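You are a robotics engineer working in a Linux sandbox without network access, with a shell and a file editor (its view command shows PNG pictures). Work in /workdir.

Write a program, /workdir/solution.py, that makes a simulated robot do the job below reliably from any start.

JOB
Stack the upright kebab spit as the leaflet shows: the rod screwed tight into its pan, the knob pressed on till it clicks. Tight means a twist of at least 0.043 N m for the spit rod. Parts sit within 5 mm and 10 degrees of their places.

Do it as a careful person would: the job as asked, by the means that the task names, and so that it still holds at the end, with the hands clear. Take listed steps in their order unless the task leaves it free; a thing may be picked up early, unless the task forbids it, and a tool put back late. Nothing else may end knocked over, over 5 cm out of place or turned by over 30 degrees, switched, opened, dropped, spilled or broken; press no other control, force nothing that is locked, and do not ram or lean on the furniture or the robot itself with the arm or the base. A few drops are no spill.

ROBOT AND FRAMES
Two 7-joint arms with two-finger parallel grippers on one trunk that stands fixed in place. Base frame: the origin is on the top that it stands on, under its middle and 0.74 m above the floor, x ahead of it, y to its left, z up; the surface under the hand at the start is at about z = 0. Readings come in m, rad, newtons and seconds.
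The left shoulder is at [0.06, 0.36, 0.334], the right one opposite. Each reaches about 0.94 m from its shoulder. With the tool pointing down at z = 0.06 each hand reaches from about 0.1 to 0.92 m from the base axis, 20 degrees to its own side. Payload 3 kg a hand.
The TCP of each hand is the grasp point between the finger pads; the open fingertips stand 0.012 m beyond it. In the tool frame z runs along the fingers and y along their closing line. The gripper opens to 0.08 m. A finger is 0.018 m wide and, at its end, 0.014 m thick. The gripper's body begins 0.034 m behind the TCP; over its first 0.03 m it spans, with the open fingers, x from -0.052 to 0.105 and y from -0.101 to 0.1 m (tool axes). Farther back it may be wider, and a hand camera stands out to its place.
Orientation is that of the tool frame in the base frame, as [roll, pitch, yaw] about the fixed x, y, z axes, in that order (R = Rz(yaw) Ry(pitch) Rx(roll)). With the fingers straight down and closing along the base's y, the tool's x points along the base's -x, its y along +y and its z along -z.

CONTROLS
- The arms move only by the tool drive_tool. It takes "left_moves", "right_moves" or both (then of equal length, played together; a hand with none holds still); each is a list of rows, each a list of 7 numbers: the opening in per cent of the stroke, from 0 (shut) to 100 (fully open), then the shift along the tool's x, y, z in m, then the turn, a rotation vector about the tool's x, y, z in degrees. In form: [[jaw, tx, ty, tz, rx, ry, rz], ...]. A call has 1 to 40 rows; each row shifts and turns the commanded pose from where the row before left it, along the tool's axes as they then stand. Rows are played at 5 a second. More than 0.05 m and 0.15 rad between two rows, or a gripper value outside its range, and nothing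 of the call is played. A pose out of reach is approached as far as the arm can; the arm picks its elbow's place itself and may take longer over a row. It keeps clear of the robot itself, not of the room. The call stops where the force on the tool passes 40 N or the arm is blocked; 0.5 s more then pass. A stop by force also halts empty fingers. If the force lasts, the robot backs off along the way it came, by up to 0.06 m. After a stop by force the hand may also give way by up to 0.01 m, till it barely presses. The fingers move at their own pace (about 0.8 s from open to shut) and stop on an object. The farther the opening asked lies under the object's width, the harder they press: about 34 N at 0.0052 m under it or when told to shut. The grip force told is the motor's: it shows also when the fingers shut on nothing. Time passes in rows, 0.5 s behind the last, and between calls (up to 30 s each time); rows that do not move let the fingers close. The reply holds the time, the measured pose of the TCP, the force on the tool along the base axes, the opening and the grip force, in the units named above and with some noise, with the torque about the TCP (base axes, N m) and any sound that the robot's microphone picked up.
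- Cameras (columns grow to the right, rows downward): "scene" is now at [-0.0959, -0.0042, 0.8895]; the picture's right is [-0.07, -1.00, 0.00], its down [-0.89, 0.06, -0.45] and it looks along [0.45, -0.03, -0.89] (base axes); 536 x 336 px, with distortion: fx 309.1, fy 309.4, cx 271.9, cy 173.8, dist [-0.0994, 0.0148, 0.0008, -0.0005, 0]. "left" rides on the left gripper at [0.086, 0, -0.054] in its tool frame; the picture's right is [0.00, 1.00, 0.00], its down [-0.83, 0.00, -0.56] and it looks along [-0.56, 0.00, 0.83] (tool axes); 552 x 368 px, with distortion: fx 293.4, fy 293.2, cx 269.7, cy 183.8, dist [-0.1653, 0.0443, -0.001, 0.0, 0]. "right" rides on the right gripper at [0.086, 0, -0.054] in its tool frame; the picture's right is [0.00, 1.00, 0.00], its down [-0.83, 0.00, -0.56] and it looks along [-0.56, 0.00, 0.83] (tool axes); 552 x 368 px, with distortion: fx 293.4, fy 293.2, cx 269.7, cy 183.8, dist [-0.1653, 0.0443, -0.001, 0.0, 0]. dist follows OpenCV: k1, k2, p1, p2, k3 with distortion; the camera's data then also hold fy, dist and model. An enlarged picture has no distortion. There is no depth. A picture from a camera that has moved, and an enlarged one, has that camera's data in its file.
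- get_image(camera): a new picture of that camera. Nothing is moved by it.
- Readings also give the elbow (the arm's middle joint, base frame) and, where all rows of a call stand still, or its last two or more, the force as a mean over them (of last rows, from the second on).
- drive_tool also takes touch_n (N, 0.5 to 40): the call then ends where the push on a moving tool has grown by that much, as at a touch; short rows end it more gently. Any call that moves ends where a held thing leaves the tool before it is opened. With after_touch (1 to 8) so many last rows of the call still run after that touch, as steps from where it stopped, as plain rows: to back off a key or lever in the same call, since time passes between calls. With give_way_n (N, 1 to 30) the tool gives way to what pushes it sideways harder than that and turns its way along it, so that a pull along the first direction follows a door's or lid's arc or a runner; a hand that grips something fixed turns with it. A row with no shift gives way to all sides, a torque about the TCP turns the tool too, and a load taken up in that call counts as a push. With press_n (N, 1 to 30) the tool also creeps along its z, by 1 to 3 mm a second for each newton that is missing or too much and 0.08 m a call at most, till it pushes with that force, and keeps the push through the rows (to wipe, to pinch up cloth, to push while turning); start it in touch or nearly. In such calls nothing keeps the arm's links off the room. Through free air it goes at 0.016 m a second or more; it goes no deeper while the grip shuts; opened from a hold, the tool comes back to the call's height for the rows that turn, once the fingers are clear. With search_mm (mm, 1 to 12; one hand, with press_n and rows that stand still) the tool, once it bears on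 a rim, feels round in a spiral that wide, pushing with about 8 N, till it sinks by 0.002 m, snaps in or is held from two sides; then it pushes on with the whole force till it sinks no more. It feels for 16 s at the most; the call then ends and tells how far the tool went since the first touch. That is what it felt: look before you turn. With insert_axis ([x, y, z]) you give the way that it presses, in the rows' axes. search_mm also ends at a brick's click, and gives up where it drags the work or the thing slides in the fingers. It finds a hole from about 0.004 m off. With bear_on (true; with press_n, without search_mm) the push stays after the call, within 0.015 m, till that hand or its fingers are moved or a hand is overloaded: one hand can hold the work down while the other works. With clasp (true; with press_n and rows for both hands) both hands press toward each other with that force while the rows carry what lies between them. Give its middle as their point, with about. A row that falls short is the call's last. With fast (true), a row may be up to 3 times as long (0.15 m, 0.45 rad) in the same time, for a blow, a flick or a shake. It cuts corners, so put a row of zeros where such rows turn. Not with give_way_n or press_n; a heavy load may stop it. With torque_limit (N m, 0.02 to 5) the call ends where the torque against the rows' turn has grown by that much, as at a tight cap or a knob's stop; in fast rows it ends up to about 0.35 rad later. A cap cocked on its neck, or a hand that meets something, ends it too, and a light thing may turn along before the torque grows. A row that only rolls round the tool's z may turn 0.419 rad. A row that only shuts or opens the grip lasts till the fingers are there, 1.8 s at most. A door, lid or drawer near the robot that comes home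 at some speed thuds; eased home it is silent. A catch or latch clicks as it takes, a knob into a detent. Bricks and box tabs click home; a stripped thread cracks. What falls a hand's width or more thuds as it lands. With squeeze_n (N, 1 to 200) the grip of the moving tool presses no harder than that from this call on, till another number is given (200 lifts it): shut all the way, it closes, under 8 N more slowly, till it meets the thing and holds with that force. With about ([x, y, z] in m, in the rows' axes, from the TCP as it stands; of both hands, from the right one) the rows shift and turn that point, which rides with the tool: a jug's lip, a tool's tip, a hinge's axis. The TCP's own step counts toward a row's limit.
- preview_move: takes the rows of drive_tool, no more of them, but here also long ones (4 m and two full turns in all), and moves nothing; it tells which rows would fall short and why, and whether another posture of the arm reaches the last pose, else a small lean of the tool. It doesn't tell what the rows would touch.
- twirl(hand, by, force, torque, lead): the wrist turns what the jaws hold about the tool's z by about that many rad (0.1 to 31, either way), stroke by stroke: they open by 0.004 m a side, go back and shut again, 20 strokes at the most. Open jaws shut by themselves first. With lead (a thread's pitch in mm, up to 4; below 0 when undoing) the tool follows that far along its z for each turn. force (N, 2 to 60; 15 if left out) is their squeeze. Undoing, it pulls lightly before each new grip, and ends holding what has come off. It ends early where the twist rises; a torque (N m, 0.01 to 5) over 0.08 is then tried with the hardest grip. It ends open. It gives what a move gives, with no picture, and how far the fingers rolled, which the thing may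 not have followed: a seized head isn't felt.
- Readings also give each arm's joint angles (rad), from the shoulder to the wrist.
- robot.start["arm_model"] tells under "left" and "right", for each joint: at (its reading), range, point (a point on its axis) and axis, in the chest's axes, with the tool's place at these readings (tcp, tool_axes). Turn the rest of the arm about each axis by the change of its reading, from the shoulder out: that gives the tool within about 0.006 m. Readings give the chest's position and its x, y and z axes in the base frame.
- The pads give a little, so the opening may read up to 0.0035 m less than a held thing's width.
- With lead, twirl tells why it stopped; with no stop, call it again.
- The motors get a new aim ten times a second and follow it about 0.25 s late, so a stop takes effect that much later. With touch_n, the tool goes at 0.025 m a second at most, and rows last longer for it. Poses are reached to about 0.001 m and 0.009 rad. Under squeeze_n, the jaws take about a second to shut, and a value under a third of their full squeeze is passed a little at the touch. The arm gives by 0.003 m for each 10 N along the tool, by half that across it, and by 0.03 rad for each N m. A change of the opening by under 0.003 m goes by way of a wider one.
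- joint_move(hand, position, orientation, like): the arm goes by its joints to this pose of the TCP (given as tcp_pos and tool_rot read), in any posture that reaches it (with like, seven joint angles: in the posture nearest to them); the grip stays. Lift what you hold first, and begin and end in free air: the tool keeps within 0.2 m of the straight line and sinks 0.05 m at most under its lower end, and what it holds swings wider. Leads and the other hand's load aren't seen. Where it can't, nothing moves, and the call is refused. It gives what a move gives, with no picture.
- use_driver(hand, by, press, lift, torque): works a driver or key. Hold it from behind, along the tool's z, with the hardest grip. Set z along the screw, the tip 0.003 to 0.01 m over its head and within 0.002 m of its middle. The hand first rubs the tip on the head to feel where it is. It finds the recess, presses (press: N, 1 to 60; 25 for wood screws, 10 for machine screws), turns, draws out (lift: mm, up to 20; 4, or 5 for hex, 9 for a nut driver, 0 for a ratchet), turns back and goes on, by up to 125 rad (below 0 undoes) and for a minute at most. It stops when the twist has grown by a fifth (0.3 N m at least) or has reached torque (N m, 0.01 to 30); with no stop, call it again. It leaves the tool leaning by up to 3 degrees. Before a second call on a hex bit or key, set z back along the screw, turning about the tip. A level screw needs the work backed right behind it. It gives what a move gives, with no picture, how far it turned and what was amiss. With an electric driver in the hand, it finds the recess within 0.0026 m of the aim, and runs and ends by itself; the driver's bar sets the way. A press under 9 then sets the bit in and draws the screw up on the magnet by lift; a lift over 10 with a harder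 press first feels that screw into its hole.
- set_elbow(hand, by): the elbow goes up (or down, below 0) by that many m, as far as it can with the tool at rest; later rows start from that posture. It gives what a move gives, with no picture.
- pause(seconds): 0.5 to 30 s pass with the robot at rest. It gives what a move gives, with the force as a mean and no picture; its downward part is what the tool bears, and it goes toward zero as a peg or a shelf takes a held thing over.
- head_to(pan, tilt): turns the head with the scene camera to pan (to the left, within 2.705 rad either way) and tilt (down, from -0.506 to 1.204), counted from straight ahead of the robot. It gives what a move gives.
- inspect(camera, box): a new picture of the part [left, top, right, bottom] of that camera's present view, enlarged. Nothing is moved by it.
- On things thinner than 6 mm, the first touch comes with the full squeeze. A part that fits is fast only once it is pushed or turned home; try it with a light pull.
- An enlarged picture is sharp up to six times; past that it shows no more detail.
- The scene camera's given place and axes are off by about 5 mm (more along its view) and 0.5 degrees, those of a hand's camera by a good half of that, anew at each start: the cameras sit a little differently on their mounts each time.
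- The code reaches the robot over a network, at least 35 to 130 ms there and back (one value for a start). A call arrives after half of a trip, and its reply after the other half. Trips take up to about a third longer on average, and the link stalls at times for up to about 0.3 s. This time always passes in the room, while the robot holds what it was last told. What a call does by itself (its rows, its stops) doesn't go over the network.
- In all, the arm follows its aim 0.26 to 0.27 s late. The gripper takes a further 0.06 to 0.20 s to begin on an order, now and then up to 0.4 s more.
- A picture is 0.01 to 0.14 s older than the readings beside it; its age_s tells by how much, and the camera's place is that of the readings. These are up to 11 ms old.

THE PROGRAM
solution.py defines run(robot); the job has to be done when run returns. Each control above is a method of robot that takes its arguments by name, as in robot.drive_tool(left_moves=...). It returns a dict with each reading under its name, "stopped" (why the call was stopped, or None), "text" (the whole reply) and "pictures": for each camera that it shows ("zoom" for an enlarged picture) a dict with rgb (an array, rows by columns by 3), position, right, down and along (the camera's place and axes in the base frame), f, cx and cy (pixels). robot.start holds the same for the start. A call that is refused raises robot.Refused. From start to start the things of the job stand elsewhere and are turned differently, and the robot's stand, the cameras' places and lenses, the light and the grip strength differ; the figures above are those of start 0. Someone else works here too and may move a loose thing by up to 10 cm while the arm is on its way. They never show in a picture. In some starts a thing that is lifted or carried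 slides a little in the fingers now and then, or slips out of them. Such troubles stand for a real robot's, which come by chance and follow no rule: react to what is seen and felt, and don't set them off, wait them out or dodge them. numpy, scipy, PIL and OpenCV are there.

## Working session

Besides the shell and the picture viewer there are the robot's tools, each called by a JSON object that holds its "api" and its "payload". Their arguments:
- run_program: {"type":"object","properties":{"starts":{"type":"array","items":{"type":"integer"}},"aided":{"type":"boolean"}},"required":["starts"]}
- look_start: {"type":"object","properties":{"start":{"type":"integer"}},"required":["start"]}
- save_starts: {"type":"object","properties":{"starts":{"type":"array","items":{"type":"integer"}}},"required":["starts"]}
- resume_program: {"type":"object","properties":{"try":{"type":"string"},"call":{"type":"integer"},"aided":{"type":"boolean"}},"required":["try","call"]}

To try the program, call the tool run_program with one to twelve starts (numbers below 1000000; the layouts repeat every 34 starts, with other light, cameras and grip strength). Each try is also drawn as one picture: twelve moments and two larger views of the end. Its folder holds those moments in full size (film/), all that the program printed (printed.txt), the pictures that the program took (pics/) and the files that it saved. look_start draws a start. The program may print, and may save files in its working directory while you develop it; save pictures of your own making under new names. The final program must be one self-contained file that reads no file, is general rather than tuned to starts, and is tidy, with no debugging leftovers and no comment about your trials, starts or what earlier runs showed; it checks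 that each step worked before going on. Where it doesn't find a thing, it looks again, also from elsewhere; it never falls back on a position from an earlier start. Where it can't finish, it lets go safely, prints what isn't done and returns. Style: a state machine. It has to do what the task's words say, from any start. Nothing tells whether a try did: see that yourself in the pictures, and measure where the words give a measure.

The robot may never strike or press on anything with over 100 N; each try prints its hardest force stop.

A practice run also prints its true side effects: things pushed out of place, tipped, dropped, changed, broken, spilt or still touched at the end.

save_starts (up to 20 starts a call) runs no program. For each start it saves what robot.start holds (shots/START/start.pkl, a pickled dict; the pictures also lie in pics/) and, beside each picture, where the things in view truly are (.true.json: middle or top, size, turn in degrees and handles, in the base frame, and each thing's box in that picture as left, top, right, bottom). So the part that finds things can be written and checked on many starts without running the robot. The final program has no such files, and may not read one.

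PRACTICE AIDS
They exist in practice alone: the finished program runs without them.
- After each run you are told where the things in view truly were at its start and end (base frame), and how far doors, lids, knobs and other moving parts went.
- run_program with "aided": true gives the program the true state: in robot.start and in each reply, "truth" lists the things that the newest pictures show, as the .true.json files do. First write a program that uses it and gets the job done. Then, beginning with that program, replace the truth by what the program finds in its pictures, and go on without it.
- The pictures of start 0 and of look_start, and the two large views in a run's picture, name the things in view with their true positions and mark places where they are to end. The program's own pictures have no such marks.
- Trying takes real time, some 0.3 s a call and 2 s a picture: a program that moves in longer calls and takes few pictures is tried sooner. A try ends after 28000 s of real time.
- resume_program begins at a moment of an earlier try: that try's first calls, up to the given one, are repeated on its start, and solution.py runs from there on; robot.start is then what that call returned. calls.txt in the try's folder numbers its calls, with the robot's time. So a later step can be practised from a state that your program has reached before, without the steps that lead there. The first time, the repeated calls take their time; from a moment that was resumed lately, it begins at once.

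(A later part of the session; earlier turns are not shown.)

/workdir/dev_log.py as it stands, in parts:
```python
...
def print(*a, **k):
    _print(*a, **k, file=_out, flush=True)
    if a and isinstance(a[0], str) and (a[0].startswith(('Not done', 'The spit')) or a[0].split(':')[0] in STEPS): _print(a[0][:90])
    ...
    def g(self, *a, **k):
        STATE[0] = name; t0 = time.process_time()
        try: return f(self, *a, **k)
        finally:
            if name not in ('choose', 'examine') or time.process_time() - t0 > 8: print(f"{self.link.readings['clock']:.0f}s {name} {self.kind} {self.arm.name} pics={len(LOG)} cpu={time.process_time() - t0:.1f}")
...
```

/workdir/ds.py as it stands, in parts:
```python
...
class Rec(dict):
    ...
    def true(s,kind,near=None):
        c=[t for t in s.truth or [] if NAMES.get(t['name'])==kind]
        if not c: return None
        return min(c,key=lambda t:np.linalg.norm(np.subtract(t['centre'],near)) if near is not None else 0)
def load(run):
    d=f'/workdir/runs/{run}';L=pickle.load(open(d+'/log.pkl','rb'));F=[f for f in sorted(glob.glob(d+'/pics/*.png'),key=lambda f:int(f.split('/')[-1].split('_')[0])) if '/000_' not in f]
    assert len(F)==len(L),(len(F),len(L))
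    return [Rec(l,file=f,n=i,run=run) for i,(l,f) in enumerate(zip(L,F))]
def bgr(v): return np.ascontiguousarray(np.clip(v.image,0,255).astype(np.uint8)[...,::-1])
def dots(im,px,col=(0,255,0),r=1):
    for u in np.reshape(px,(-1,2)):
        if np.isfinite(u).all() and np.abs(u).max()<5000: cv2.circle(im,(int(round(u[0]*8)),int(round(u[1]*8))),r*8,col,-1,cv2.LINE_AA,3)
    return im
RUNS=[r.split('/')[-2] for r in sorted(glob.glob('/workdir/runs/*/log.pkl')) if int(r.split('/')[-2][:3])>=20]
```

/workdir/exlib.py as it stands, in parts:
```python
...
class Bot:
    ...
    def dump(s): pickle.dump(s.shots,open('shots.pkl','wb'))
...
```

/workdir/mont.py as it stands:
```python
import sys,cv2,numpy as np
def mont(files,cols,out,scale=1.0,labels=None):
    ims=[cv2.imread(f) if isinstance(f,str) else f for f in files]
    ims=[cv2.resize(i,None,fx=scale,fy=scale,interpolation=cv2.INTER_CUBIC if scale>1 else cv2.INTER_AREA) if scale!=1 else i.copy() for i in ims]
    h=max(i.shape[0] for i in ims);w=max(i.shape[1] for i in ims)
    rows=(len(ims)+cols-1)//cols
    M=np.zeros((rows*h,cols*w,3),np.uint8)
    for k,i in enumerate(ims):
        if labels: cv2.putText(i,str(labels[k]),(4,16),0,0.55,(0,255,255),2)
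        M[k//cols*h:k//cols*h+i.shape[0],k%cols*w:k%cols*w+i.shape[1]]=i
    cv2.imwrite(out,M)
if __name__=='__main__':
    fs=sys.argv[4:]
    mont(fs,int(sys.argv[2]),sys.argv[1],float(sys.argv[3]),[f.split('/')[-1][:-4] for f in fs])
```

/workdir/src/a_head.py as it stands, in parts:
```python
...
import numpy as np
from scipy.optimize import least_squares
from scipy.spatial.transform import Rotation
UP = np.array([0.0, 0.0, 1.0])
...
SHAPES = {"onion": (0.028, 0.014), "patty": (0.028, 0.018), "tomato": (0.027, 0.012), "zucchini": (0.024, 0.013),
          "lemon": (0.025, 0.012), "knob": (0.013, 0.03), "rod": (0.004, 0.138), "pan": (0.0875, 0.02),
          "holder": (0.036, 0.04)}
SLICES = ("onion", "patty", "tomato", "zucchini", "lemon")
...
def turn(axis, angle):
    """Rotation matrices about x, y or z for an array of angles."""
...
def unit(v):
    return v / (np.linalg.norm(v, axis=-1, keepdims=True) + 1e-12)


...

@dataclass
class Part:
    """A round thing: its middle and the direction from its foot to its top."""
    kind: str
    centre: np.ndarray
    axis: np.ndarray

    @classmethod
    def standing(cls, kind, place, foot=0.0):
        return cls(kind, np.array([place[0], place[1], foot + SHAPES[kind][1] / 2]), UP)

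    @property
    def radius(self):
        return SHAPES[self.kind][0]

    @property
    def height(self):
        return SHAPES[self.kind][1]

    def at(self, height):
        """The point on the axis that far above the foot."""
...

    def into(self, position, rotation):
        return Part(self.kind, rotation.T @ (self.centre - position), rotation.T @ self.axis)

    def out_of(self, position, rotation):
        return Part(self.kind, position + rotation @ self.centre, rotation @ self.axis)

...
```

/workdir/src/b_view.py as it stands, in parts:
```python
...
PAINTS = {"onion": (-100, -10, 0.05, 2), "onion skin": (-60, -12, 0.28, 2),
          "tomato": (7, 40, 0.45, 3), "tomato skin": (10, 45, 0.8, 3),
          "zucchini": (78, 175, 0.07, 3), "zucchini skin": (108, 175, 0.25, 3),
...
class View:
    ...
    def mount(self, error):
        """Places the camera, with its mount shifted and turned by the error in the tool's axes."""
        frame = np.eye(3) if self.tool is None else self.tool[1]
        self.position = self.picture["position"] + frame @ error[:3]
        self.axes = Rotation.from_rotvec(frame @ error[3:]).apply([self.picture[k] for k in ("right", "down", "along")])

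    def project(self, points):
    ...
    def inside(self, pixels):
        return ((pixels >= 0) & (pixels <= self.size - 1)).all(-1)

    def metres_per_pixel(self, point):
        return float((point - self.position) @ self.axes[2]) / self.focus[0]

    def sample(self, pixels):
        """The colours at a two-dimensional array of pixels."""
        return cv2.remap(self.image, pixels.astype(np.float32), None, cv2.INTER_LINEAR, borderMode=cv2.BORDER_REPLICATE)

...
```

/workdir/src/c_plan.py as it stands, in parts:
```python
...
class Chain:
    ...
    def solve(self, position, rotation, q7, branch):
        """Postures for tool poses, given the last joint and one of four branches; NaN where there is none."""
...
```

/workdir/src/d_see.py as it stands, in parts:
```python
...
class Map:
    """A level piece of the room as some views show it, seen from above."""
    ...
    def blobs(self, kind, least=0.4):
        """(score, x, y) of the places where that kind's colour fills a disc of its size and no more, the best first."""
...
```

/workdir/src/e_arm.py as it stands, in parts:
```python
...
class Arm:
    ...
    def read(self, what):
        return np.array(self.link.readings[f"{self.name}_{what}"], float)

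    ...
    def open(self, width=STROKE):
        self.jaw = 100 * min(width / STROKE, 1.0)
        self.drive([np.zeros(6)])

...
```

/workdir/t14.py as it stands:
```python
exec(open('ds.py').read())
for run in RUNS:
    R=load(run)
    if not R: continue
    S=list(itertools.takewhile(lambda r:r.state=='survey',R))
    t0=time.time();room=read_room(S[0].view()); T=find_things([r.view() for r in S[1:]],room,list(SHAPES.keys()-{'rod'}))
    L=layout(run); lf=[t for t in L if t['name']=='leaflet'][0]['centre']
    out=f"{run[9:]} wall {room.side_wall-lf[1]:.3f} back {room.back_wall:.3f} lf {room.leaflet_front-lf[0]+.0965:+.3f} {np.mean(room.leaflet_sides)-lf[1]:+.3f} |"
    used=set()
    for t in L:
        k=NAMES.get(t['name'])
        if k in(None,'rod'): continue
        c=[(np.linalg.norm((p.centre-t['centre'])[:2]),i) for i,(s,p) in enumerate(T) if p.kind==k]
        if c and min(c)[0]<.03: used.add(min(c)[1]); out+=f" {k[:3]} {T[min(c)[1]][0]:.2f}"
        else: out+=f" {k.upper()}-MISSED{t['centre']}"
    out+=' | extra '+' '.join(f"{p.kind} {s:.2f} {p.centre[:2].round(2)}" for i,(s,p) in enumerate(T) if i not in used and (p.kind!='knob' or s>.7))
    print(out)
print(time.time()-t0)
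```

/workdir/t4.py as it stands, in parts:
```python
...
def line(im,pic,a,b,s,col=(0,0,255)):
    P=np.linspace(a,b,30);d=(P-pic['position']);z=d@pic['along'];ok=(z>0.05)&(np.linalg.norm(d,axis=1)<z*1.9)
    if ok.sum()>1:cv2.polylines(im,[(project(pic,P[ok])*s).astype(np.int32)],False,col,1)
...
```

```bash
cd /workdir && sed -i 's/"tomato": (7, 40, 0.45, 3), "tomato skin": (10, 45, 0.8, 3)/"tomato": (6, 40, 0.42, 3), "tomato skin": (2, 45, 0.76, 3)/' src/b_view.py && python3 t14.py | cut -d'|' -f2- | sed 's/pan [0-9.]* //' | cut -c1-170
cat > t17.py <<'E'
exec(open('ds.py').read())
R=load('020_start1')
C=[r for r in R if r.state=='calibrate']
mont([cv2.imread(r.file) for r in C[:4]]+[cv2.imread(r.file) for r in load('020_start5') if r.state=='calibrate'][8:10],3,'tmp/a.png',1.0)
E
python3 t17.py
```

```text
 oni 1.20 pat 0.97 tom 1.16 pat 0.96 zuc 1.05 pat 0.98 lem 1.20 kno 0.99 hol 0.92 | extra holder 0.42 [ 0.5  -0.48]
 oni 1.20 pat 0.96 tom 1.19 pat 0.98 zuc 1.18 pat 0.95 lem 1.20 kno 0.96 hol 0.84 | extra holder 0.45 [ 0.53 -0.5 ]
 oni 1.20 pat 0.96 tom 1.19 pat 0.97 zuc 1.20 pat 0.96 lem 1.20 kno 0.98 hol 0.82 | extra 
 oni 1.20 pat 0.96 tom 1.19 pat 0.92 zuc 1.20 pat 0.99 lem 1.20 kno 0.97 hol 0.95 | extra 
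 oni 1.20 pat 0.97 tom 1.18 pat 0.98 zuc 1.12 pat 0.97 lem 1.20 kno 0.97 hol 0.90 | extra 
 oni 1.20 pat 0.94 tom 1.06 pat 0.98 zuc 1.20 pat 0.98 lem 1.20 kno 0.93 hol 0.94 | extra 
 oni 1.20 pat 0.99 tom 1.02 pat 0.99 zuc 1.20 pat 0.98 lem 1.20 kno 0.98 hol 0.94 | extra knob 0.80 [ 0.28 -0.53] knob 0.73 [ 0.28 -0.48] holder 0.43 [ 0.5  -0.47]
 oni 1.15 pat 0.99 tom 1.13 zuc 1.15 pat 0.99 lem 1.17 kno 0.98 hol 0.82 | extra 
 oni 1.20 pat 0.92 tom 1.19 pat 0.97 zuc 1.20 pat 0.95 lem 1.04 kno 0.98 hol 0.94 | extra holder 0.49 [ 0.52 -0.5 ]
 oni 1.20 pat 0.97 tom 1.18 pat 0.96 zuc 0.87 pat 0.95 lem 1.20 kno 0.94 hol 0.81 | extra 
 oni 1.17 pat 0.92 tom 1.19 pat 0.97 zuc 1.20 pat 0.97 lem 1.20 kno 0.95 hol 0.89 | extra 
 oni 1.20 pat 0.95 tom 1.19 pat 0.99 zuc 1.16 pat 0.94 lem 1.20 kno 0.99 hol 0.88 | extra 
 oni 1.19 pat 0.97 tom 1.19 pat 0.96 zuc 1.20 pat 0.88 lem 1.15 kno 0.99 hol 0.90 | extra 
 oni 1.19 pat 0.98 tom 1.18 pat 0.95 zuc 1.20 pat 0.98 lem 1.20 kno 0.97 hol 0.94 | extra knob 0.72 [ 0.29 -0.44] holder 0.41 [ 0.52 -0.44]
 oni 1.20 pat 0.98 tom 1.19 pat 0.92 zuc 0.97 pat 0.96 lem 1.20 kno 0.90 hol 0.92 | extra 
 oni 0.70 pat 0.99 tom 1.17 pat 0.98 zuc 0.87 pat 0.98 lem 1.20 kno 0.89 hol 0.91 | extra holder 0.47 [ 0.52 -0.49]
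1.7048828601837158
```

View /workdir/tmp/a.png

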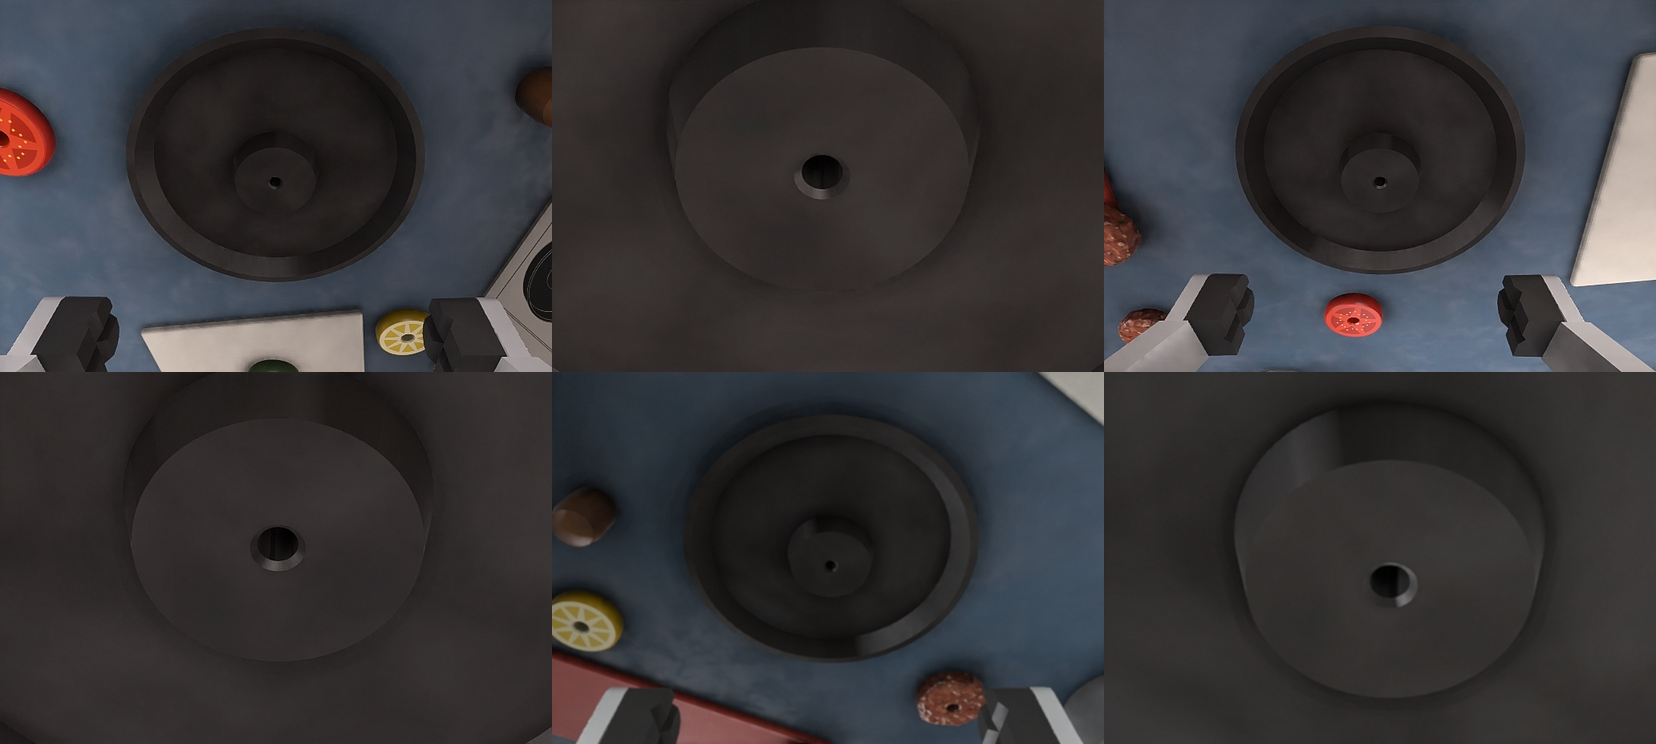

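```bash
cd /workdir && python3 - <<'E'
s=open('src/a_head.py').read()
a=s.index('@dataclass');b=s.index('    @property\n    def radius')
s=s[:a]+'''@dataclass
class Part:
    """A thing: its middle and its axes, of which z runs from its foot to its top."""
    kind: str
    centre: np.ndarray
    frame: np.ndarray

    @classmethod
    def standing(cls, kind, place, foot=0.0, yaw=0.0):
        return cls(kind, np.array([place[0], place[1], foot + SHAPES[kind][1] / 2]), turn("z", yaw))

    @property
    def axis(self):
        return self.frame[:, 2]

'''+s[b:]
s=s.replace("rotation.T @ (self.centre - position), rotation.T @ self.axis)","rotation.T @ (self.centre - position), rotation.T @ self.frame)")
s=s.replace("position + rotation @ self.centre, rotation @ self.axis)","position + rotation @ self.centre, rotation @ self.frame)")
s=s.replace('''    def into(self''','''    def place(self, points):
        """Where points lie that are given in the thing's own axes, from the middle of its foot."""
        return self.at(0) + points @ self.frame.T

    def moved(self, change):
        return Part(self.kind, self.centre + change[:3], Rotation.from_rotvec(change[3:6]).as_matrix() @ self.frame)

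    def into(self''')
s=s.replace("from scipy.optimize import least_squares","from scipy.ndimage import gaussian_filter1d, uniform_filter1d\nfrom scipy.optimize import least_squares")
open('src/a_head.py','w').write(s)
open('src/d_shape.py','w').write('''

# ---------------------------------------------------------------- fitting outlines

# Rings (height, radius) whose hull is each thing's silhouette, and the radius of the hole in its top.
PROFILES = {"pan": [(0.014, 0.0875)],
            "holder": [(0.0, 0.0424), (0.04, 0.0424)],
            "knob": [(0.0, 0.0125), (0.02, 0.013), (0.027, 0.012), (0.03, 0.006)],
            "onion": [(0.0, 0.0265), (0.005, 0.028), (0.009, 0.028), (0.014, 0.0265)],
            "patty": [(0.0, 0.023), (0.005, 0.028), (0.013, 0.028), (0.018, 0.023)],
            "tomato": [(0.0, 0.0255), (0.004, 0.027), (0.008, 0.027), (0.012, 0.0255)],
            "zucchini": [(0.0, 0.023), (0.004, 0.024), (0.009, 0.024), (0.013, 0.023)],
            "lemon": [(0.0, 0.024), (0.004, 0.025), (0.008, 0.025), (0.012, 0.024)]}
HOLES = dict.fromkeys(SLICES, 0.0055)
CONTRAST = np.array([[1 / 3, 2, 0], [1 / 3, -2, 2], [1 / 3, 0, -2]])
EDGE_NOISE = 0.0004


def hull_edge(view, part, rings, count):
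    """Points round the hull of some rings as the view sees it, in the part's axes, and their normals in the picture."""
    angles = np.radians(np.arange(45, 405, 90 if part.kind == "holder" else 5))
    points = np.array([(r * math.cos(a), r * math.sin(a), h) for h, r in rings for a in angles])
    pixels = view.project(part.place(points))
    hull = cv2.convexHull(pixels.astype(np.float32), returnPoints=False)[:, 0]
    hull = np.append(hull, hull[0])
    way = np.append(0, np.cumsum(np.linalg.norm(np.diff(pixels[hull], axis=0), axis=1)))
    stops = np.linspace(0, way[-1], count, endpoint=False)
    points = np.stack([np.interp(stops, way, c) for c in points[hull].T], -1)
    along = unit(np.diff(pixels[hull], axis=0))[np.searchsorted(way, stops, "right") - 1]
    return points, along[:, ::-1] * [1, -1]


class Edge:
    """One of a part's edges, as found near to where a view should show it."""

    def __init__(self, view, part, reach, hole=False):
        rings = [(part.height, HOLES[part.kind])] if hole else PROFILES[part.kind]
        self.view, self.scale = view, abs(view.metres_per_pixel(part.centre))
        self.points, self.normals = hull_edge(view, part, rings, 24 if hole else 72)
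        pixels = view.project(part.place(self.points))
        window = max(2, round(0.0015 / self.scale))
        span = math.ceil(2 * reach / self.scale) + 2 * window
        steps = np.arange(-span, span + 1)
        lines = pixels[:, None] + steps[:, None] * self.normals[:, None]
        sideways = self.normals[:, None, ::-1] * [1, -1]
        colours = np.mean([view.sample(lines + k * sideways) for k in (-1.5, 0, 1.5)], 0)
        slopes = gaussian_filter1d(colours @ CONTRAST, 1.0, 1, order=1) / (colours.mean((1, 2))[:, None, None] + 20)
        slope = np.maximum(slopes[..., 0], 0) if hole else np.linalg.norm(slopes, axis=-1)
        strength = np.sqrt(slope)
        if not hole:
            paint = np.max([view.paint(kind, colours) for kind in (part.kind, f"{part.kind} skin") if kind in PAINTS or kind == "pan"], 0)
            paint = uniform_filter1d(paint, 2 * window + 1, 1)
            strength *= np.clip(0.2 + np.roll(paint, window + 1, 1) - np.roll(paint, -window - 1, 1), 0.1, 1)
        peaks = (slope > np.roll(slope, 1, 1)) & (slope >= np.roll(slope, -1, 1)) & (np.abs(steps) <= span - 2 * window)
        score = strength * peaks * view.inside(lines) * np.exp(-0.5 * (steps * self.scale / reach) ** 2)
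        rows, best = np.arange(len(pixels)), np.clip(score.argmax(1), 1, 2 * span - 1)
        before, at, after = (slope[rows, best + k] for k in (-1, 0, 1))
        fine = 0.5 * (before - after) / np.minimum(before + after - 2 * at, -1e-9)
        self.found = pixels + (steps[best] + np.clip(fine, -1, 1))[:, None] * self.normals
        self.weights = np.minimum(strength[rows, best] / 0.15, 1) * (score[rows, best] > 0) * view.inside(pixels)
        self.visible = view.inside(pixels)

    def misses(self, part):
        """How far the part's edge lies outside of what was found, in metres."""
        return ((self.view.project(part.place(self.points)) - self.found) * self.normals).sum(1) * self.scale

    def residuals(self, part, noise):
        misses = self.misses(part) / noise
        return np.sign(misses) * np.sqrt(np.log1p(misses ** 2) * self.weights * 12 / len(misses))

    def support(self, part):
        """The share of the edge that the picture bears out."""
        near = np.abs(self.misses(part)) < (0.0018 if part.kind == "patty" else 0.0012)
        return float((self.weights * near).sum() / max(self.visible.sum(), len(near) / 2))


def fit(views, guess, spread, reaches=(0.006, 0.004, 0.003, 0.002, 0.001), axes=np.eye(3), mount_spread=None):
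    """Fits a part's outline to the views. The spread tells how far it may be from the guess, along and about the axes.

    With a mount spread the error of the camera's mount is fitted too. Returns the part, the mount's error and each
    view's support.
    """
    spread = np.append(spread, np.zeros(6) if mount_spread is None else mount_spread)
    free = np.flatnonzero(spread)
    values = np.zeros(12)

    def unpack(x):
        values[free] = x * spread[free]
        if mount_spread is not None:
            for view in views:
                view.mount(values[6:])
        return guess.moved((values[:6].reshape(2, 3) @ axes.T).ravel())

    def residuals(x):
        part = unpack(x)
        return np.concatenate([x] + [edge.residuals(part, max(reach / 3, EDGE_NOISE)) for edge in edges])

    x = np.zeros(len(free))
    for reach in reaches:
        part = unpack(x)
        edges = [Edge(view, part, reach) for view in views]
        if part.kind in HOLES and reach < 0.0035:
            edges += [Edge(view, part, reach, hole=True) for view in views]
        x = least_squares(residuals, x, max_nfev=12, ftol=1e-4).x
    part = unpack(x)
    return part, values[6:], np.reshape([edge.support(part) for edge in edges], (-1, len(views)))
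''')
E
cat > t18.py <<'E'
exec(open('ds.py').read())
def draw(v,part,extra=()):
    im=bgr(v)
    for hole in ((False,True) if part.kind in HOLES else (False,)):
        e=Edge(v,part,.001,hole); dots(im,v.project(part.place(e.points)),(0,255,0)); dots(im,e.found[e.weights>.5],(255,0,255))
    return im
if __name__=='__main__':
  M={};ims=[]
  for run in RUNS[:6]:
    R=load(run)
    for cam in('left','right'):
        C=[r for r in R if r.state=='calibrate' and r.cam==cam][:8:2]
        if not C: continue
        tr=np.array(C[0].true('pan')['centre']); V=[r.view() for r in C]; t0=time.time()
        s,x,y=Map(V[:1],tr[:2]-.15,tr[:2]+.15,.014).blobs('pan')[0]
        p,m,sup=fit(V,Part.standing('pan',(x,y)),[.01,.01,0,0,0,0],mount_spread=[.003]*3+[.005]*3)
        res=np.concatenate([Edge(v,p,.001).misses(p) for v in V])
        print(run,cam,(p.centre-tr)[:2]*1000,(m[:3]*1000).round(2),np.degrees(m[3:]).round(2),sup.round(2),f'rms {np.median(np.abs(res))*1000:.3f} {time.time()-t0:.1f}s')
        M[run,cam]=m.copy()
        if len(ims)<6: ims.append(draw(V[0],p))
  mont(ims,3,'tmp/a.png'); pickle.dump(M,open('tmp/mounts.pkl','wb'))
E
python3 t18.py
```

```text
020_start0 left [-0.0508 -1.03  ] [-3.25  0.69  6.86] [-0.07 -0.15  0.05] [[1.   1.   0.89 1.  ]] rms 0.074 0.3s
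020_start0 right [0.2316 0.4665] [-0.71  0.87  4.48] [-0.18 -0.08 -0.12] [[1.   1.   1.   0.53]] rms 0.284 0.3s
020_start1 left [-0.9969  0.224 ] [-2.59  1.44  4.8 ] [ 0.11 -0.09 -0.05] [[1. 1. 1. 1.]] rms 0.108 0.2s
020_start1 right [-0.8543 -1.457 ] [0.76 1.74 3.32] [-0.07 -0.21  0.04] [[1. 1. 1. 1.]] rms 0.074 0.2s
020_start2 left [-0.2047 -0.2424] [0.24 0.13 4.61] [0.1  0.04 0.07] [[1. 1. 1. 1.]] rms 0.086 0.2s
020_start2 right [ 1.373  -0.4946] [-3.39 -0.12 11.72] [ 0.02 -0.04  0.1 ] [[1. 1. 1. 1.]] rms 0.090 0.3s
020_start3 left [-0.2446  1.1219] [1.85 0.69 4.45] [ 0.14 -0.34  0.18] [[0.93 0.99 1.   1.  ]] rms 0.196 0.3s
020_start3 right [-0.2855 -0.7747] [-7.09  1.68  9.9 ] [-0.16 -0.27  0.08] [[1. 1. 1. 1.]] rms 0.092 0.3s
020_start5 left [-0.0169  0.1905] [-0.77  0.93  2.58] [ 0.   -0.22 -0.01] [[1. 1. 1. 1.]] rms 0.135 0.3s
020_start5 right [0.128  1.6891] [ 2.65 -0.42  5.13] [-0.03  0.13  0.01] [[1. 1. 1. 1.]] rms 0.141 0.2s
020_start7 left [0.7439 0.3557] [-1.78 -0.88  5.6 ] [-0.2  -0.01  0.04] [[1. 1. 1. 1.]] rms 0.059 0.2s
020_start7 right [-0.6881  0.7315] [-3.04 -0.56  4.17] [-0.12 -0.21 -0.16] [[1. 1. 1. 1.]] rms 0.130 0.2s
```

```bash
cd /workdir && sed -i 's/"pan": \[(0.014, 0.0875)\]/"pan": [(0.02, 0.0875)]/' src/d_shape.py && cat >> t18.py <<'E'
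  ims=[]
  for run in RUNS[:6]:
    R=load(run)
    for cam in('left','right'):
        C=[r for r in R if r.state=='calibrate' and r.cam==cam][:8]
        V=[r.view(M[run,cam]) for r in C]
        p,_,_=fit(V[::2],Part.standing('pan',C[0].true('pan')['centre']),[.01,.01,0,0,0,0])
        for v in V[1:4:2]:
            im=bgr(v); a=np.linspace(0,6.28,20)
            for rr,h in((.0042,.02),(.0235,.02)): dots(im,v.project(p.place(np.stack([rr*np.cos(a),rr*np.sin(a),0*a+h],1))))
            im=np.clip(im*2.,0,255).astype(np.uint8)
            ims.append(cv2.getRectSubPix(im,(320,260),tuple(v.project(p.at(.02)))))
  mont(ims[:18],6,'tmp/a.png')
E
python3 t18.py
```

```text
020_start0 left [-0.0479 -1.0339] [-3.15  0.7   1.  ] [-0.07 -0.19  0.05] [[1.  1.  0.9 1. ]] rms 0.074 0.2s
020_start0 right [0.2915 0.7018] [-1.38  1.01 -2.27] [-0.16  0.17 -0.08] [[1.   1.   1.   0.99]] rms 0.115 0.2s
020_start1 left [-0.9899  0.219 ] [-2.47  1.48 -1.05] [ 0.12 -0.13 -0.04] [[1. 1. 1. 1.]] rms 0.097 0.1s
020_start1 right [-0.8616 -1.4721] [ 0.88  1.74 -2.52] [-0.07 -0.25  0.04] [[1. 1. 1. 1.]] rms 0.076 0.1s
020_start2 left [-0.2056 -0.2539] [ 0.36  0.14 -1.25] [ 0.1  -0.    0.07] [[1. 1. 1. 1.]] rms 0.082 0.1s
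020_start2 right [ 1.3695 -0.4815] [-3.28 -0.12  5.86] [ 0.02 -0.08  0.1 ] [[1. 1. 1. 1.]] rms 0.089 0.2s
020_start3 left [0.3212 0.3591] [ 0.49 -1.1  -2.6 ] [-0.09  0.07 -0.17] [[1.   0.99 1.   1.  ]] rms 0.132 0.1s
020_start3 right [-0.2613 -0.7706] [-6.95  1.73  4.07] [-0.15 -0.32  0.09] [[1. 1. 1. 1.]] rms 0.111 0.2s
020_start5 left [-0.0046  0.1761] [-0.61  0.93 -3.22] [ 0.   -0.28 -0.01] [[1. 1. 1. 1.]] rms 0.127 0.1s
020_start5 right [0.1277 1.6921] [ 2.81 -0.4  -0.7 ] [-0.03  0.08  0.02] [[1. 1. 1. 1.]] rms 0.135 0.2s
020_start7 left [0.7433 0.3605] [-1.66 -0.91 -0.26] [-0.21 -0.05  0.04] [[1. 1. 1. 1.]] rms 0.059 0.1s
020_start7 right [-0.7009  0.7406] [-2.92 -0.53 -1.68] [-0.12 -0.25 -0.15] [[1. 1. 1. 1.]] rms 0.127 0.2s
```

View /workdir/tmp/a.png

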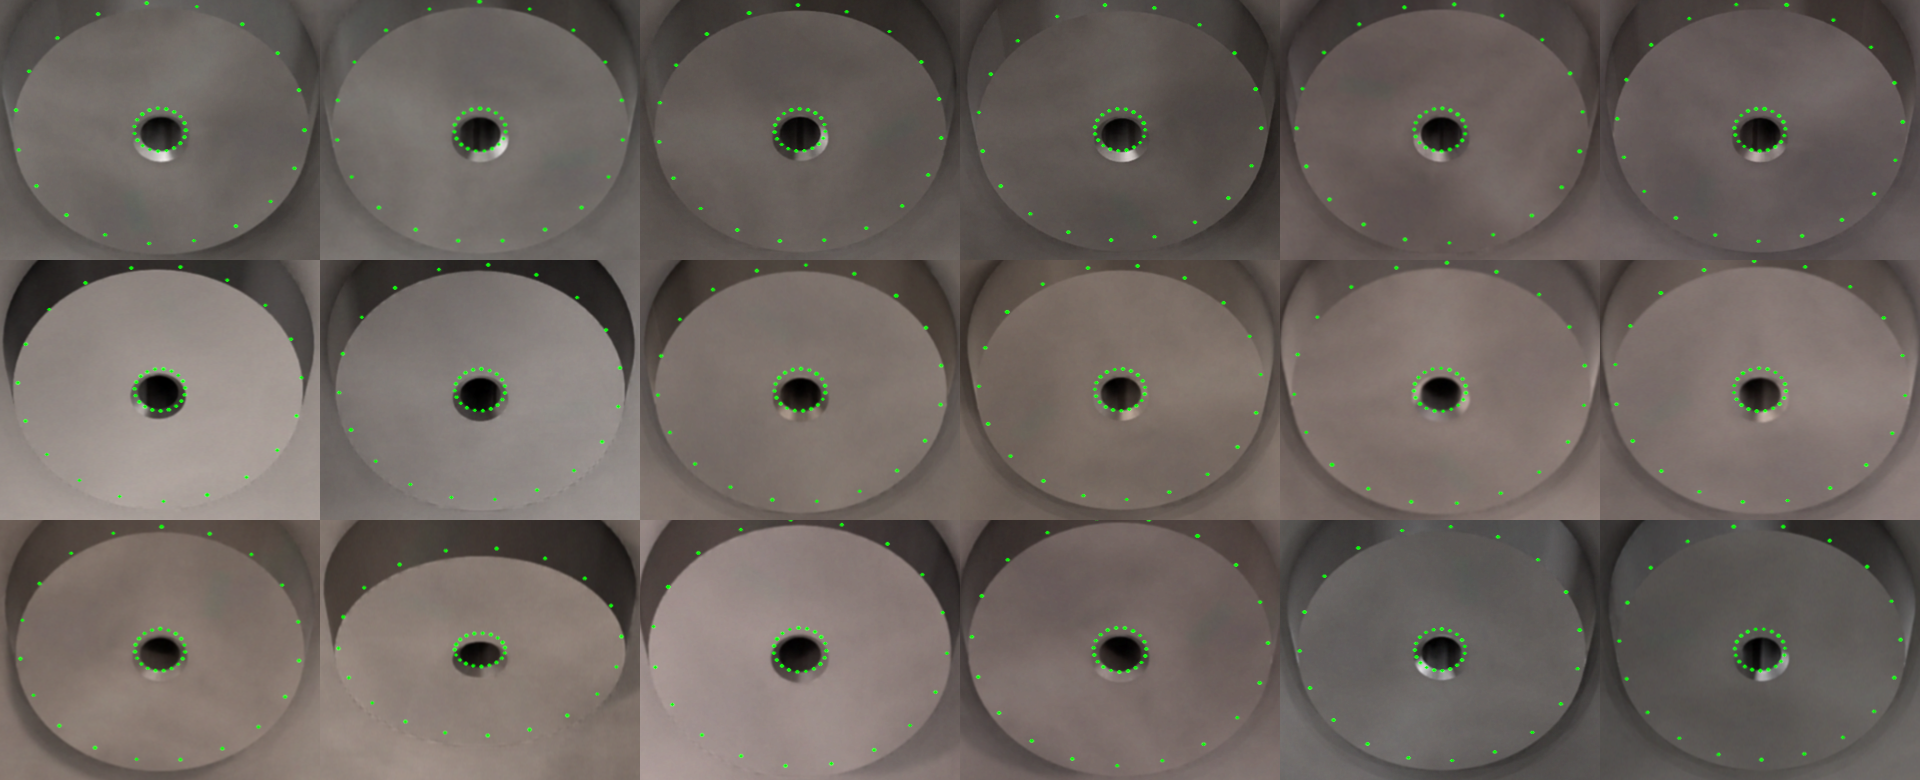

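```bash
cd /workdir && python3 - <<'E'
s=open('src/d_shape.py').read()
a=s.index('# Rings (height');b=s.index('CONTRAST')
s=s[:a]+'''# Each thing's edges: its silhouette, and circles that are a hole's rim or some other line.
# Each is the hull of a few rings (height, radius).
OUTLINES = {
    "pan": {"silhouette": [(0.016, 0.0875), (0.018, 0.0875)], "line": [(0.02, 0.024)], "hole": [(0.0188, 0.0033)]},
    "holder": {"silhouette": [(0.0, 0.0424), (0.04, 0.0424)], "line": [(0.04, 0.0424)]},
    "knob": {"silhouette": [(0.0, 0.0125), (0.02, 0.013), (0.027, 0.012), (0.03, 0.006)]},
    "onion": {"silhouette": [(0.0, 0.0265), (0.007, 0.028), (0.014, 0.0265)], "hole": [(0.014, 0.0055)]},
    "patty": {"silhouette": [(0.0, 0.023), (0.005, 0.028), (0.013, 0.028), (0.018, 0.023)], "hole": [(0.018, 0.0055)]},
    "tomato": {"silhouette": [(0.0, 0.0255), (0.006, 0.027), (0.012, 0.0255)], "hole": [(0.012, 0.0055)]},
    "zucchini": {"silhouette": [(0.0, 0.023), (0.0065, 0.024), (0.013, 0.023)], "hole": [(0.013, 0.0055)]},
    "lemon": {"silhouette": [(0.0, 0.024), (0.006, 0.025), (0.012, 0.024)], "hole": [(0.012, 0.0055)]},
}
'''+s[b:]
s=s.replace('''hole=False):
        rings = [(part.height, HOLES[part.kind])] if hole else PROFILES[part.kind]
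''','''sort):
        hole = sort == "hole"
''').replace("hull_edge(view, part, rings, 24 if hole else 72)","hull_edge(view, part, OUTLINES[part.kind][sort], 24 if hole else 72)")
s=s.replace("        if not hole:\n",'        if sort == "silhouette":\n')
s=s.replace('''        edges = [Edge(view, part, reach) for view in views]
        if part.kind in HOLES and reach < 0.0035:
            edges += [Edge(view, part, reach, hole=True) for view in views]
''','''        sorts = OUTLINES[part.kind] if reach < 0.0035 else ["silhouette"]
        edges = [Edge(view, part, reach, sort) for sort in sorts for view in views]
''')
open('src/d_shape.py','w').write(s)
E
cat > shapefit.py <<'E'
exec(open('ds.py').read())
import scipy.sparse as sp, scipy.sparse.linalg as sla
def draw(v,part,gain=1):
    im=np.clip(bgr(v)*float(gain),0,255).astype(np.uint8)
    for sort in OUTLINES[part.kind]:
        e=Edge(v,part,.001,sort); dots(im,v.project(part.place(e.points)),(0,255,0)); dots(im,e.found[e.weights>.5],(255,0,255))
    return im
def joint(items,mounts,free,spread,its=4,free_mounts=True,reach=(.002,.0015,.001,.001,.001,.001)):
    """items: [dict(part, views=[(view,mountkey)], guess)], free: list of (kind,sort,ring,0|1,sigma)"""
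    keys=list(mounts); base={f:OUTLINES[f[0]][f[1]][f[2]][f[3]] for f in free}
    for it in range(its):
        n=6*len(items)+6*len(keys)+len(free); H=np.zeros((n,n)); g=np.zeros(n); stats={}
        for i,I in enumerate(items):
            p=I['part']
            for v,mk in I['views']:
                v.mount(mounts[mk])
                for sort in OUTLINES[p.kind]:
                    e=Edge(v,p,reach[it],sort); r=e.misses(p); J=[];idx=[]
                    for k in range(6):
                        d=np.eye(6)[k]*1e-5; J.append((e.misses(p.moved(d))-r)/1e-5); idx.append(6*i+k)
                        if free_mounts:
                            v.mount(mounts[mk]+d); J.append((e.misses(p)-r)/1e-5); v.mount(mounts[mk]); idx.append(6*len(items)+6*keys.index(mk)+k)
                    hs=[h for h,_ in OUTLINES[p.kind][sort]]; P0=e.points.copy()
                    for k,f in enumerate(free):
                        if f[:2]!=(p.kind,sort): continue
                        w=np.interp(P0[:,2],hs,np.eye(len(hs))[f[2]])[:,None]
                        e.points=P0+1e-5*w*(unit(P0*[1,1,0]) if f[3] else UP); J.append((e.misses(p)-r)/1e-5); idx.append(n-len(free)+k)
                    J=np.array(J).T; s=.0006 if p.kind=='patty' else .0003; w=e.weights/(s*s+r*r)*12/len(r)
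                    H[np.ix_(idx,idx)]+=J.T@(J*w[:,None]); g[idx]+=J.T@(w*r); stats.setdefault((p.kind,sort),[]).append(np.abs(r[e.weights>.5]))
            sg=np.maximum(I.get('spread',spread),1e-6); d=np.append(p.centre-I['guess'].centre,Rotation.from_matrix(p.frame@I['guess'].frame.T).as_rotvec())
            H[range(6*i,6*i+6),range(6*i,6*i+6)]+=1/sg**2; g[6*i:6*i+6]+=d/sg**2
        for j,k in enumerate(keys):
            o=6*len(items)+6*j; sg=np.array([.003]*3+[.005]*3); H[range(o,o+6),range(o,o+6)]+=1/sg**2; g[o:o+6]+=mounts[k]/sg**2*free_mounts
        for k,f in enumerate(free):
            o=n-len(free)+k; H[o,o]+=1/f[4]**2; g[o]+=(OUTLINES[f[0]][f[1]][f[2]][f[3]]-base[f])/f[4]**2
        x=-np.linalg.solve(H,g)
        for i,I in enumerate(items): I['part']=I['part'].moved(x[6*i:6*i+6])
        for j,k in enumerate(keys): mounts[k]=mounts[k]+x[6*len(items)+6*j:][:6]
        for k,f in enumerate(free):
            ring=list(OUTLINES[f[0]][f[1]][f[2]]); ring[f[3]]+=x[n-len(free)+k]; OUTLINES[f[0]][f[1]][f[2]]=tuple(ring)
    for k in {f[0] for f in free}: print(k,{s:[(round(float(h),5),round(float(r),5)) for h,r in v] for s,v in OUTLINES[k].items()})
    print({k:round(float(np.median(np.concatenate(v)))*1000,3) for k,v in stats.items()})
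E
cat > t19.py <<'E'
exec(open('shapefit.py').read())
M={};items=[]
for run in RUNS[:6]:
    R=load(run); I=dict(views=[])
    for cam in('left','right'):
        C=[r for r in R if r.state=='calibrate' and r.cam==cam][:8]
        V=[r.view() for r in C]; g=Part.standing('pan',C[0].true('pan')['centre'])
        p,m,_=fit(V[::2],g,[.01,.01,0,0,0,0],mount_spread=[.003]*3+[.005]*3); M[run,cam]=m.copy()
        I['views']+=[(v,(run,cam)) for v in V]; I.update(part=g,guess=g)
    items.append(I)
joint(items,M,[('pan','silhouette',0,0,.003),('pan','silhouette',0,1,.001),('pan','silhouette',1,0,.003),('pan','silhouette',1,1,.001),('pan','line',0,1,.002),('pan','hole',0,0,.002),('pan','hole',0,1,.002)],[.01,.01,0,0,0,0],its=6)
for I in items: print((I['part'].centre-I['guess'].centre)*1000)
for k,m in M.items(): print(k,(m[:3]*1000).round(2),np.degrees(m[3:]).round(2))
print(np.mean(list(M.values()),0)*1000)
for I in items:
    out=[]
    for v,mk in I['views'][::2]:
        v.mount(M[mk]); p,_,_=fit([v],I['part'],[.01,.01,0,0,0,0],(.002,.001)); out.append((p.centre-I['part'].centre)[:2]*1000)
    print(np.round(out,2).tolist())
pickle.dump(M,open('tmp/mounts.pkl','wb'))
E
time python3 t19.py
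```

```text
pan {'silhouette': [(0.01785, 0.08865), (0.0176, 0.08873)], 'line': [(0.02, 0.02419)], 'hole': [(0.01893, 0.00333)]}
{('pan', 'silhouette'): 0.394, ('pan', 'line'): 0.346, ('pan', 'hole'): 0.348}
[ 0.199   0.2559 -0.    ]
[-0.8826 -0.0486 -0.    ]
[ 0.1401 -0.3023  0.    ]
[0.0914 0.0947 0.    ]
[ 0.0361  0.6459 -0.    ]
[-0.1011  0.6018 -0.    ]
('020_start0', 'left') [-2.59 -0.01 -0.34] [-0.15  0.29 -0.21]
('020_start0', 'right') [ 0.06 -0.59 -3.11] [-0.34  0.3  -0.48]
('020_start1', 'left') [-1.08  1.71 -1.39] [ 0.18 -0.09 -0.01]
('020_start1', 'right') [ 2.55  1.78 -2.55] [-0.05 -0.26  0.05]
('020_start2', 'left') [ 1.73 -1.6  -1.69] [-0.05  0.07 -0.47]
('020_start2', 'right') [-1.94 -0.54  5.03] [-0.02  0.09 -0.06]
('020_start3', 'left') [ 4.16 -0.45 -0.96] [-0.05 -0.61  0.07]
('020_start3', 'right') [-3.23  0.77  6.34] [-0.29 -1.14 -0.16]
('020_start5', 'left') [ 0.06  0.06 -4.33] [-0.09  0.03 -0.26]
('020_start5', 'right') [ 2.08 -0.03 -3.4 ] [0.07 0.92 0.14]
('020_start7', 'left') [-1.76  1.52 -2.71] [0.1  0.61 0.73]
('020_start7', 'right') [-1.14 -0.57 -1.83] [-0.28 -0.32  0.13]
[-0.0912  0.1712 -0.9118 -1.4186 -0.1679 -0.7777]
[[-0.07, -0.38], [0.12, -1.06], [-0.42, -1.85], [-0.64, -1.15], [0.18, 0.51], [0.01, 0.58], [-0.1, 0.15], [0.16, 0.1]]
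[[0.01, 0.23], [-0.13, 0.36], [0.21, 0.35], [-0.31, 0.22], [-0.26, -1.37], [0.23, -1.56], [0.11, -1.36], [0.15, -1.14]]
[[-0.25, -0.07], [-0.11, 0.15], [-0.23, 0.18], [-0.21, -0.27], [0.98, -0.22], [1.47, -0.13], [1.4, -0.26], [1.09, -0.03]]
[[0.05, 0.39], [0.31, 0.18], [0.1, 0.4], [0.06, 0.45], [-0.38, -0.65], [0.06, -0.46], [-0.1, -0.39], [-0.32, -0.66]]
[[-0.18, -0.43], [0.14, -0.32], [-0.31, -0.09], [0.24, -0.37], [0.18, 1.16], [0.07, 1.28], [-0.03, 0.61], [0.13, 0.8]]
[[0.72, 0.15], [0.81, -0.26], [0.51, -0.42], [0.66, -0.15], [-0.67, 0.46], [-0.32, 0.23], [-0.63, -0.04], [-0.53, 0.1]]
real	0m14.032s
user	0m13.606s
sys	0m0.628s
```

```bash
cd /workdir && cat > t19.py <<'E'
exec(open('shapefit.py').read())
M={};items=[]
for run in RUNS[:6]:
    R=load(run)
    for cam in('left','right'):
        C=[r for r in R if r.state=='calibrate' and r.cam==cam][:8]
        V=[r.view() for r in C]; g=Part.standing('pan',C[0].true('pan')['centre'])
        p,m,_=fit(V[::2],g,[.01,.01,0,0,0,0],mount_spread=[.003]*3+[.005]*3); M[run,cam]=m.copy()
        items.append(dict(views=[(v,(run,cam)) for v in V],part=p,guess=g))
joint(items,M,[('pan','silhouette',0,0,.003),('pan','silhouette',0,1,.001),('pan','silhouette',1,0,.003),('pan','silhouette',1,1,.001),('pan','line',0,1,.002),('pan','hole',0,0,.002),('pan','hole',0,1,.002)],[.01,.01,.001,.002,.002,0],its=6)
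for I,(k,m) in zip(items,M.items()):
    out=[]
    for v,mk in I['views'][::2]:
        v.mount(M[mk]); p,_,_=fit([v],I['part'],[.01,.01,0,0,0,0],(.002,.001)); out.append((p.centre-I['part'].centre)[:2]*1000)
    print(k[0][9:],k[1],((I['part'].centre-I['guess'].centre)*1000).round(1),np.degrees(I['part'].axis[:2]).round(2),'mount',(m[:3]*1000).round(1),np.degrees(m[3:]).round(2),np.abs(out).max().round(2))
print(np.mean(list(M.values()),0)*1000)
pickle.dump(M,open('tmp/mounts.pkl','wb'))
E
time python3 t19.py
```

```text
pan {'silhouette': [(0.02019, 0.08774), (0.01561, 0.08831)], 'line': [(0.02, 0.02399)], 'hole': [(0.01889, 0.00332)]}
{('pan', 'silhouette'): 0.535, ('pan', 'line'): 0.135, ('pan', 'hole'): 0.136}
0 left [-0.1 -1.   0.2] [ 0.04 -0.03] mount [-2.4  0.6  2. ] [-0.11 -0.22  0.13] 0.28
0 right [0.3 0.6 0.2] [0.02 0.01] mount [-0.4  0.2 -1.1] [-0.25  0.07 -0.31] 0.2
1 left [-1.   0.2  0.2] [-0.01  0.01] mount [-2.1  1.8 -0.2] [ 0.15 -0.05  0.07] 0.42
1 right [-0.9 -1.5 -0.2] [-0.01  0.01] mount [ 1.8  1.5 -0.9] [-0.09 -0.35 -0.02] 0.3
2 left [-0.2 -0.3 -0. ] [-0.    0.01] mount [ 0.9  0.4 -0.2] [0.09 0.06 0.21] 0.23
2 right [ 1.3 -0.5  0.8] [-0.01 -0.01] mount [-2.7  0.2  6.4] [ 0.05 -0.05  0.25] 0.22
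3 left [0.2 0.5 0.3] [ 0.04 -0.02] mount [ 1.9 -0.9 -1.1] [-0.09 -0.17 -0.05] 0.2
3 right [-0.2 -0.7  0.6] [ 0.02 -0.04] mount [-6.   2.   5.1] [-0.11 -0.44  0.19] 0.23
5 left [ 0.   0.2 -0.1] [0.05 0.02] mount [ 0.3  0.9 -1.5] [-0.08 -0.39  0.13] 0.37
5 right [0.1 1.7 0.1] [ 0.06 -0.01] mount [ 2.9 -0.9  0.1] [-0.08  0.26 -0.12] 0.28
7 left [0.7 0.4 0.1] [ 0.01 -0.02] mount [-1.2 -0.9  0.7] [-0.25  0.02  0.14] 0.19
7 right [-0.7  0.7 -0.3] [-0.    0.02] mount [-2.6 -1.1 -0.4] [-0.25 -0.14 -0.21] 0.22
[-0.7961  0.3073  0.7248 -1.4737 -2.0168  0.6062]
real	0m14.735s
user	0m14.314s
sys	0m0.627s
```

```bash
cd /workdir && sed -i 's/"silhouette": \[(0.016, 0.0875), (0.018, 0.0875)\], "line": \[(0.02, 0.024)\], "hole": \[(0.0188, 0.0033)\]/"silhouette": [(0.0175, 0.0878)], "line": [(0.02, 0.024)], "hole": [(0.0189, 0.0033)]/' src/d_shape.py && sed -i "s/,('pan','silhouette',1,0,.003),('pan','silhouette',1,1,.001)//" t19.py && python3 t19.py
```

```text
pan {'silhouette': [(0.01782, 0.088)], 'line': [(0.02, 0.024)], 'hole': [(0.0189, 0.00332)]}
{('pan', 'silhouette'): 0.092, ('pan', 'line'): 0.135, ('pan', 'hole'): 0.136}
0 left [-0.1 -1.   0.2] [0.07 0.  ] mount [-2.4  0.6  2. ] [-0.14 -0.21  0.15] 0.23
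0 right [0.3 0.6 0.2] [0.12 0.03] mount [-0.2  0.3 -1.1] [-0.24  0.03 -0.28] 0.16
1 left [-1.   0.2  0.2] [0.01 0.03] mount [-2.   1.7 -0.2] [ 0.15 -0.08  0.05] 0.32
1 right [-0.9 -1.5 -0.2] [ 0. -0.] mount [ 1.8  1.6 -0.9] [-0.1  -0.33  0.  ] 0.2
2 left [-0.2 -0.3 -0. ] [0.01 0.03] mount [ 0.9  0.4 -0.2] [0.07 0.04 0.24] 0.19
2 right [ 1.3 -0.5  0.8] [0.01 0.01] mount [-2.5  0.2  6.4] [ 0.01 -0.09  0.27] 0.26
3 left [0.2 0.5 0.2] [ 0.08 -0.02] mount [ 2.  -0.8 -1. ] [-0.09 -0.18 -0.02] 0.17
3 right [-0.2 -0.7  0.5] [ 0.04 -0.06] mount [-6.   1.9  5.1] [-0.22 -0.44  0.32] 0.21
5 left [ 0.   0.2 -0.1] [0.07 0.01] mount [ 0.5  1.  -1.6] [-0.03 -0.42  0.13] 0.36
5 right [0.1 1.7 0.1] [ 0.09 -0.04] mount [ 3.2 -1.1  0.1] [-0.1   0.19 -0.15] 0.27
7 left [0.7 0.4 0.1] [ 0.04 -0.04] mount [-1.1 -1.   0.7] [-0.31 -0.02  0.19] 0.18
7 right [-0.7  0.8 -0.3] [ 0.03 -0.  ] mount [-2.5 -1.1 -0.4] [-0.2  -0.17 -0.28] 0.23
[-0.6883  0.2951  0.7413 -1.7381 -2.4572  0.901 ]
```

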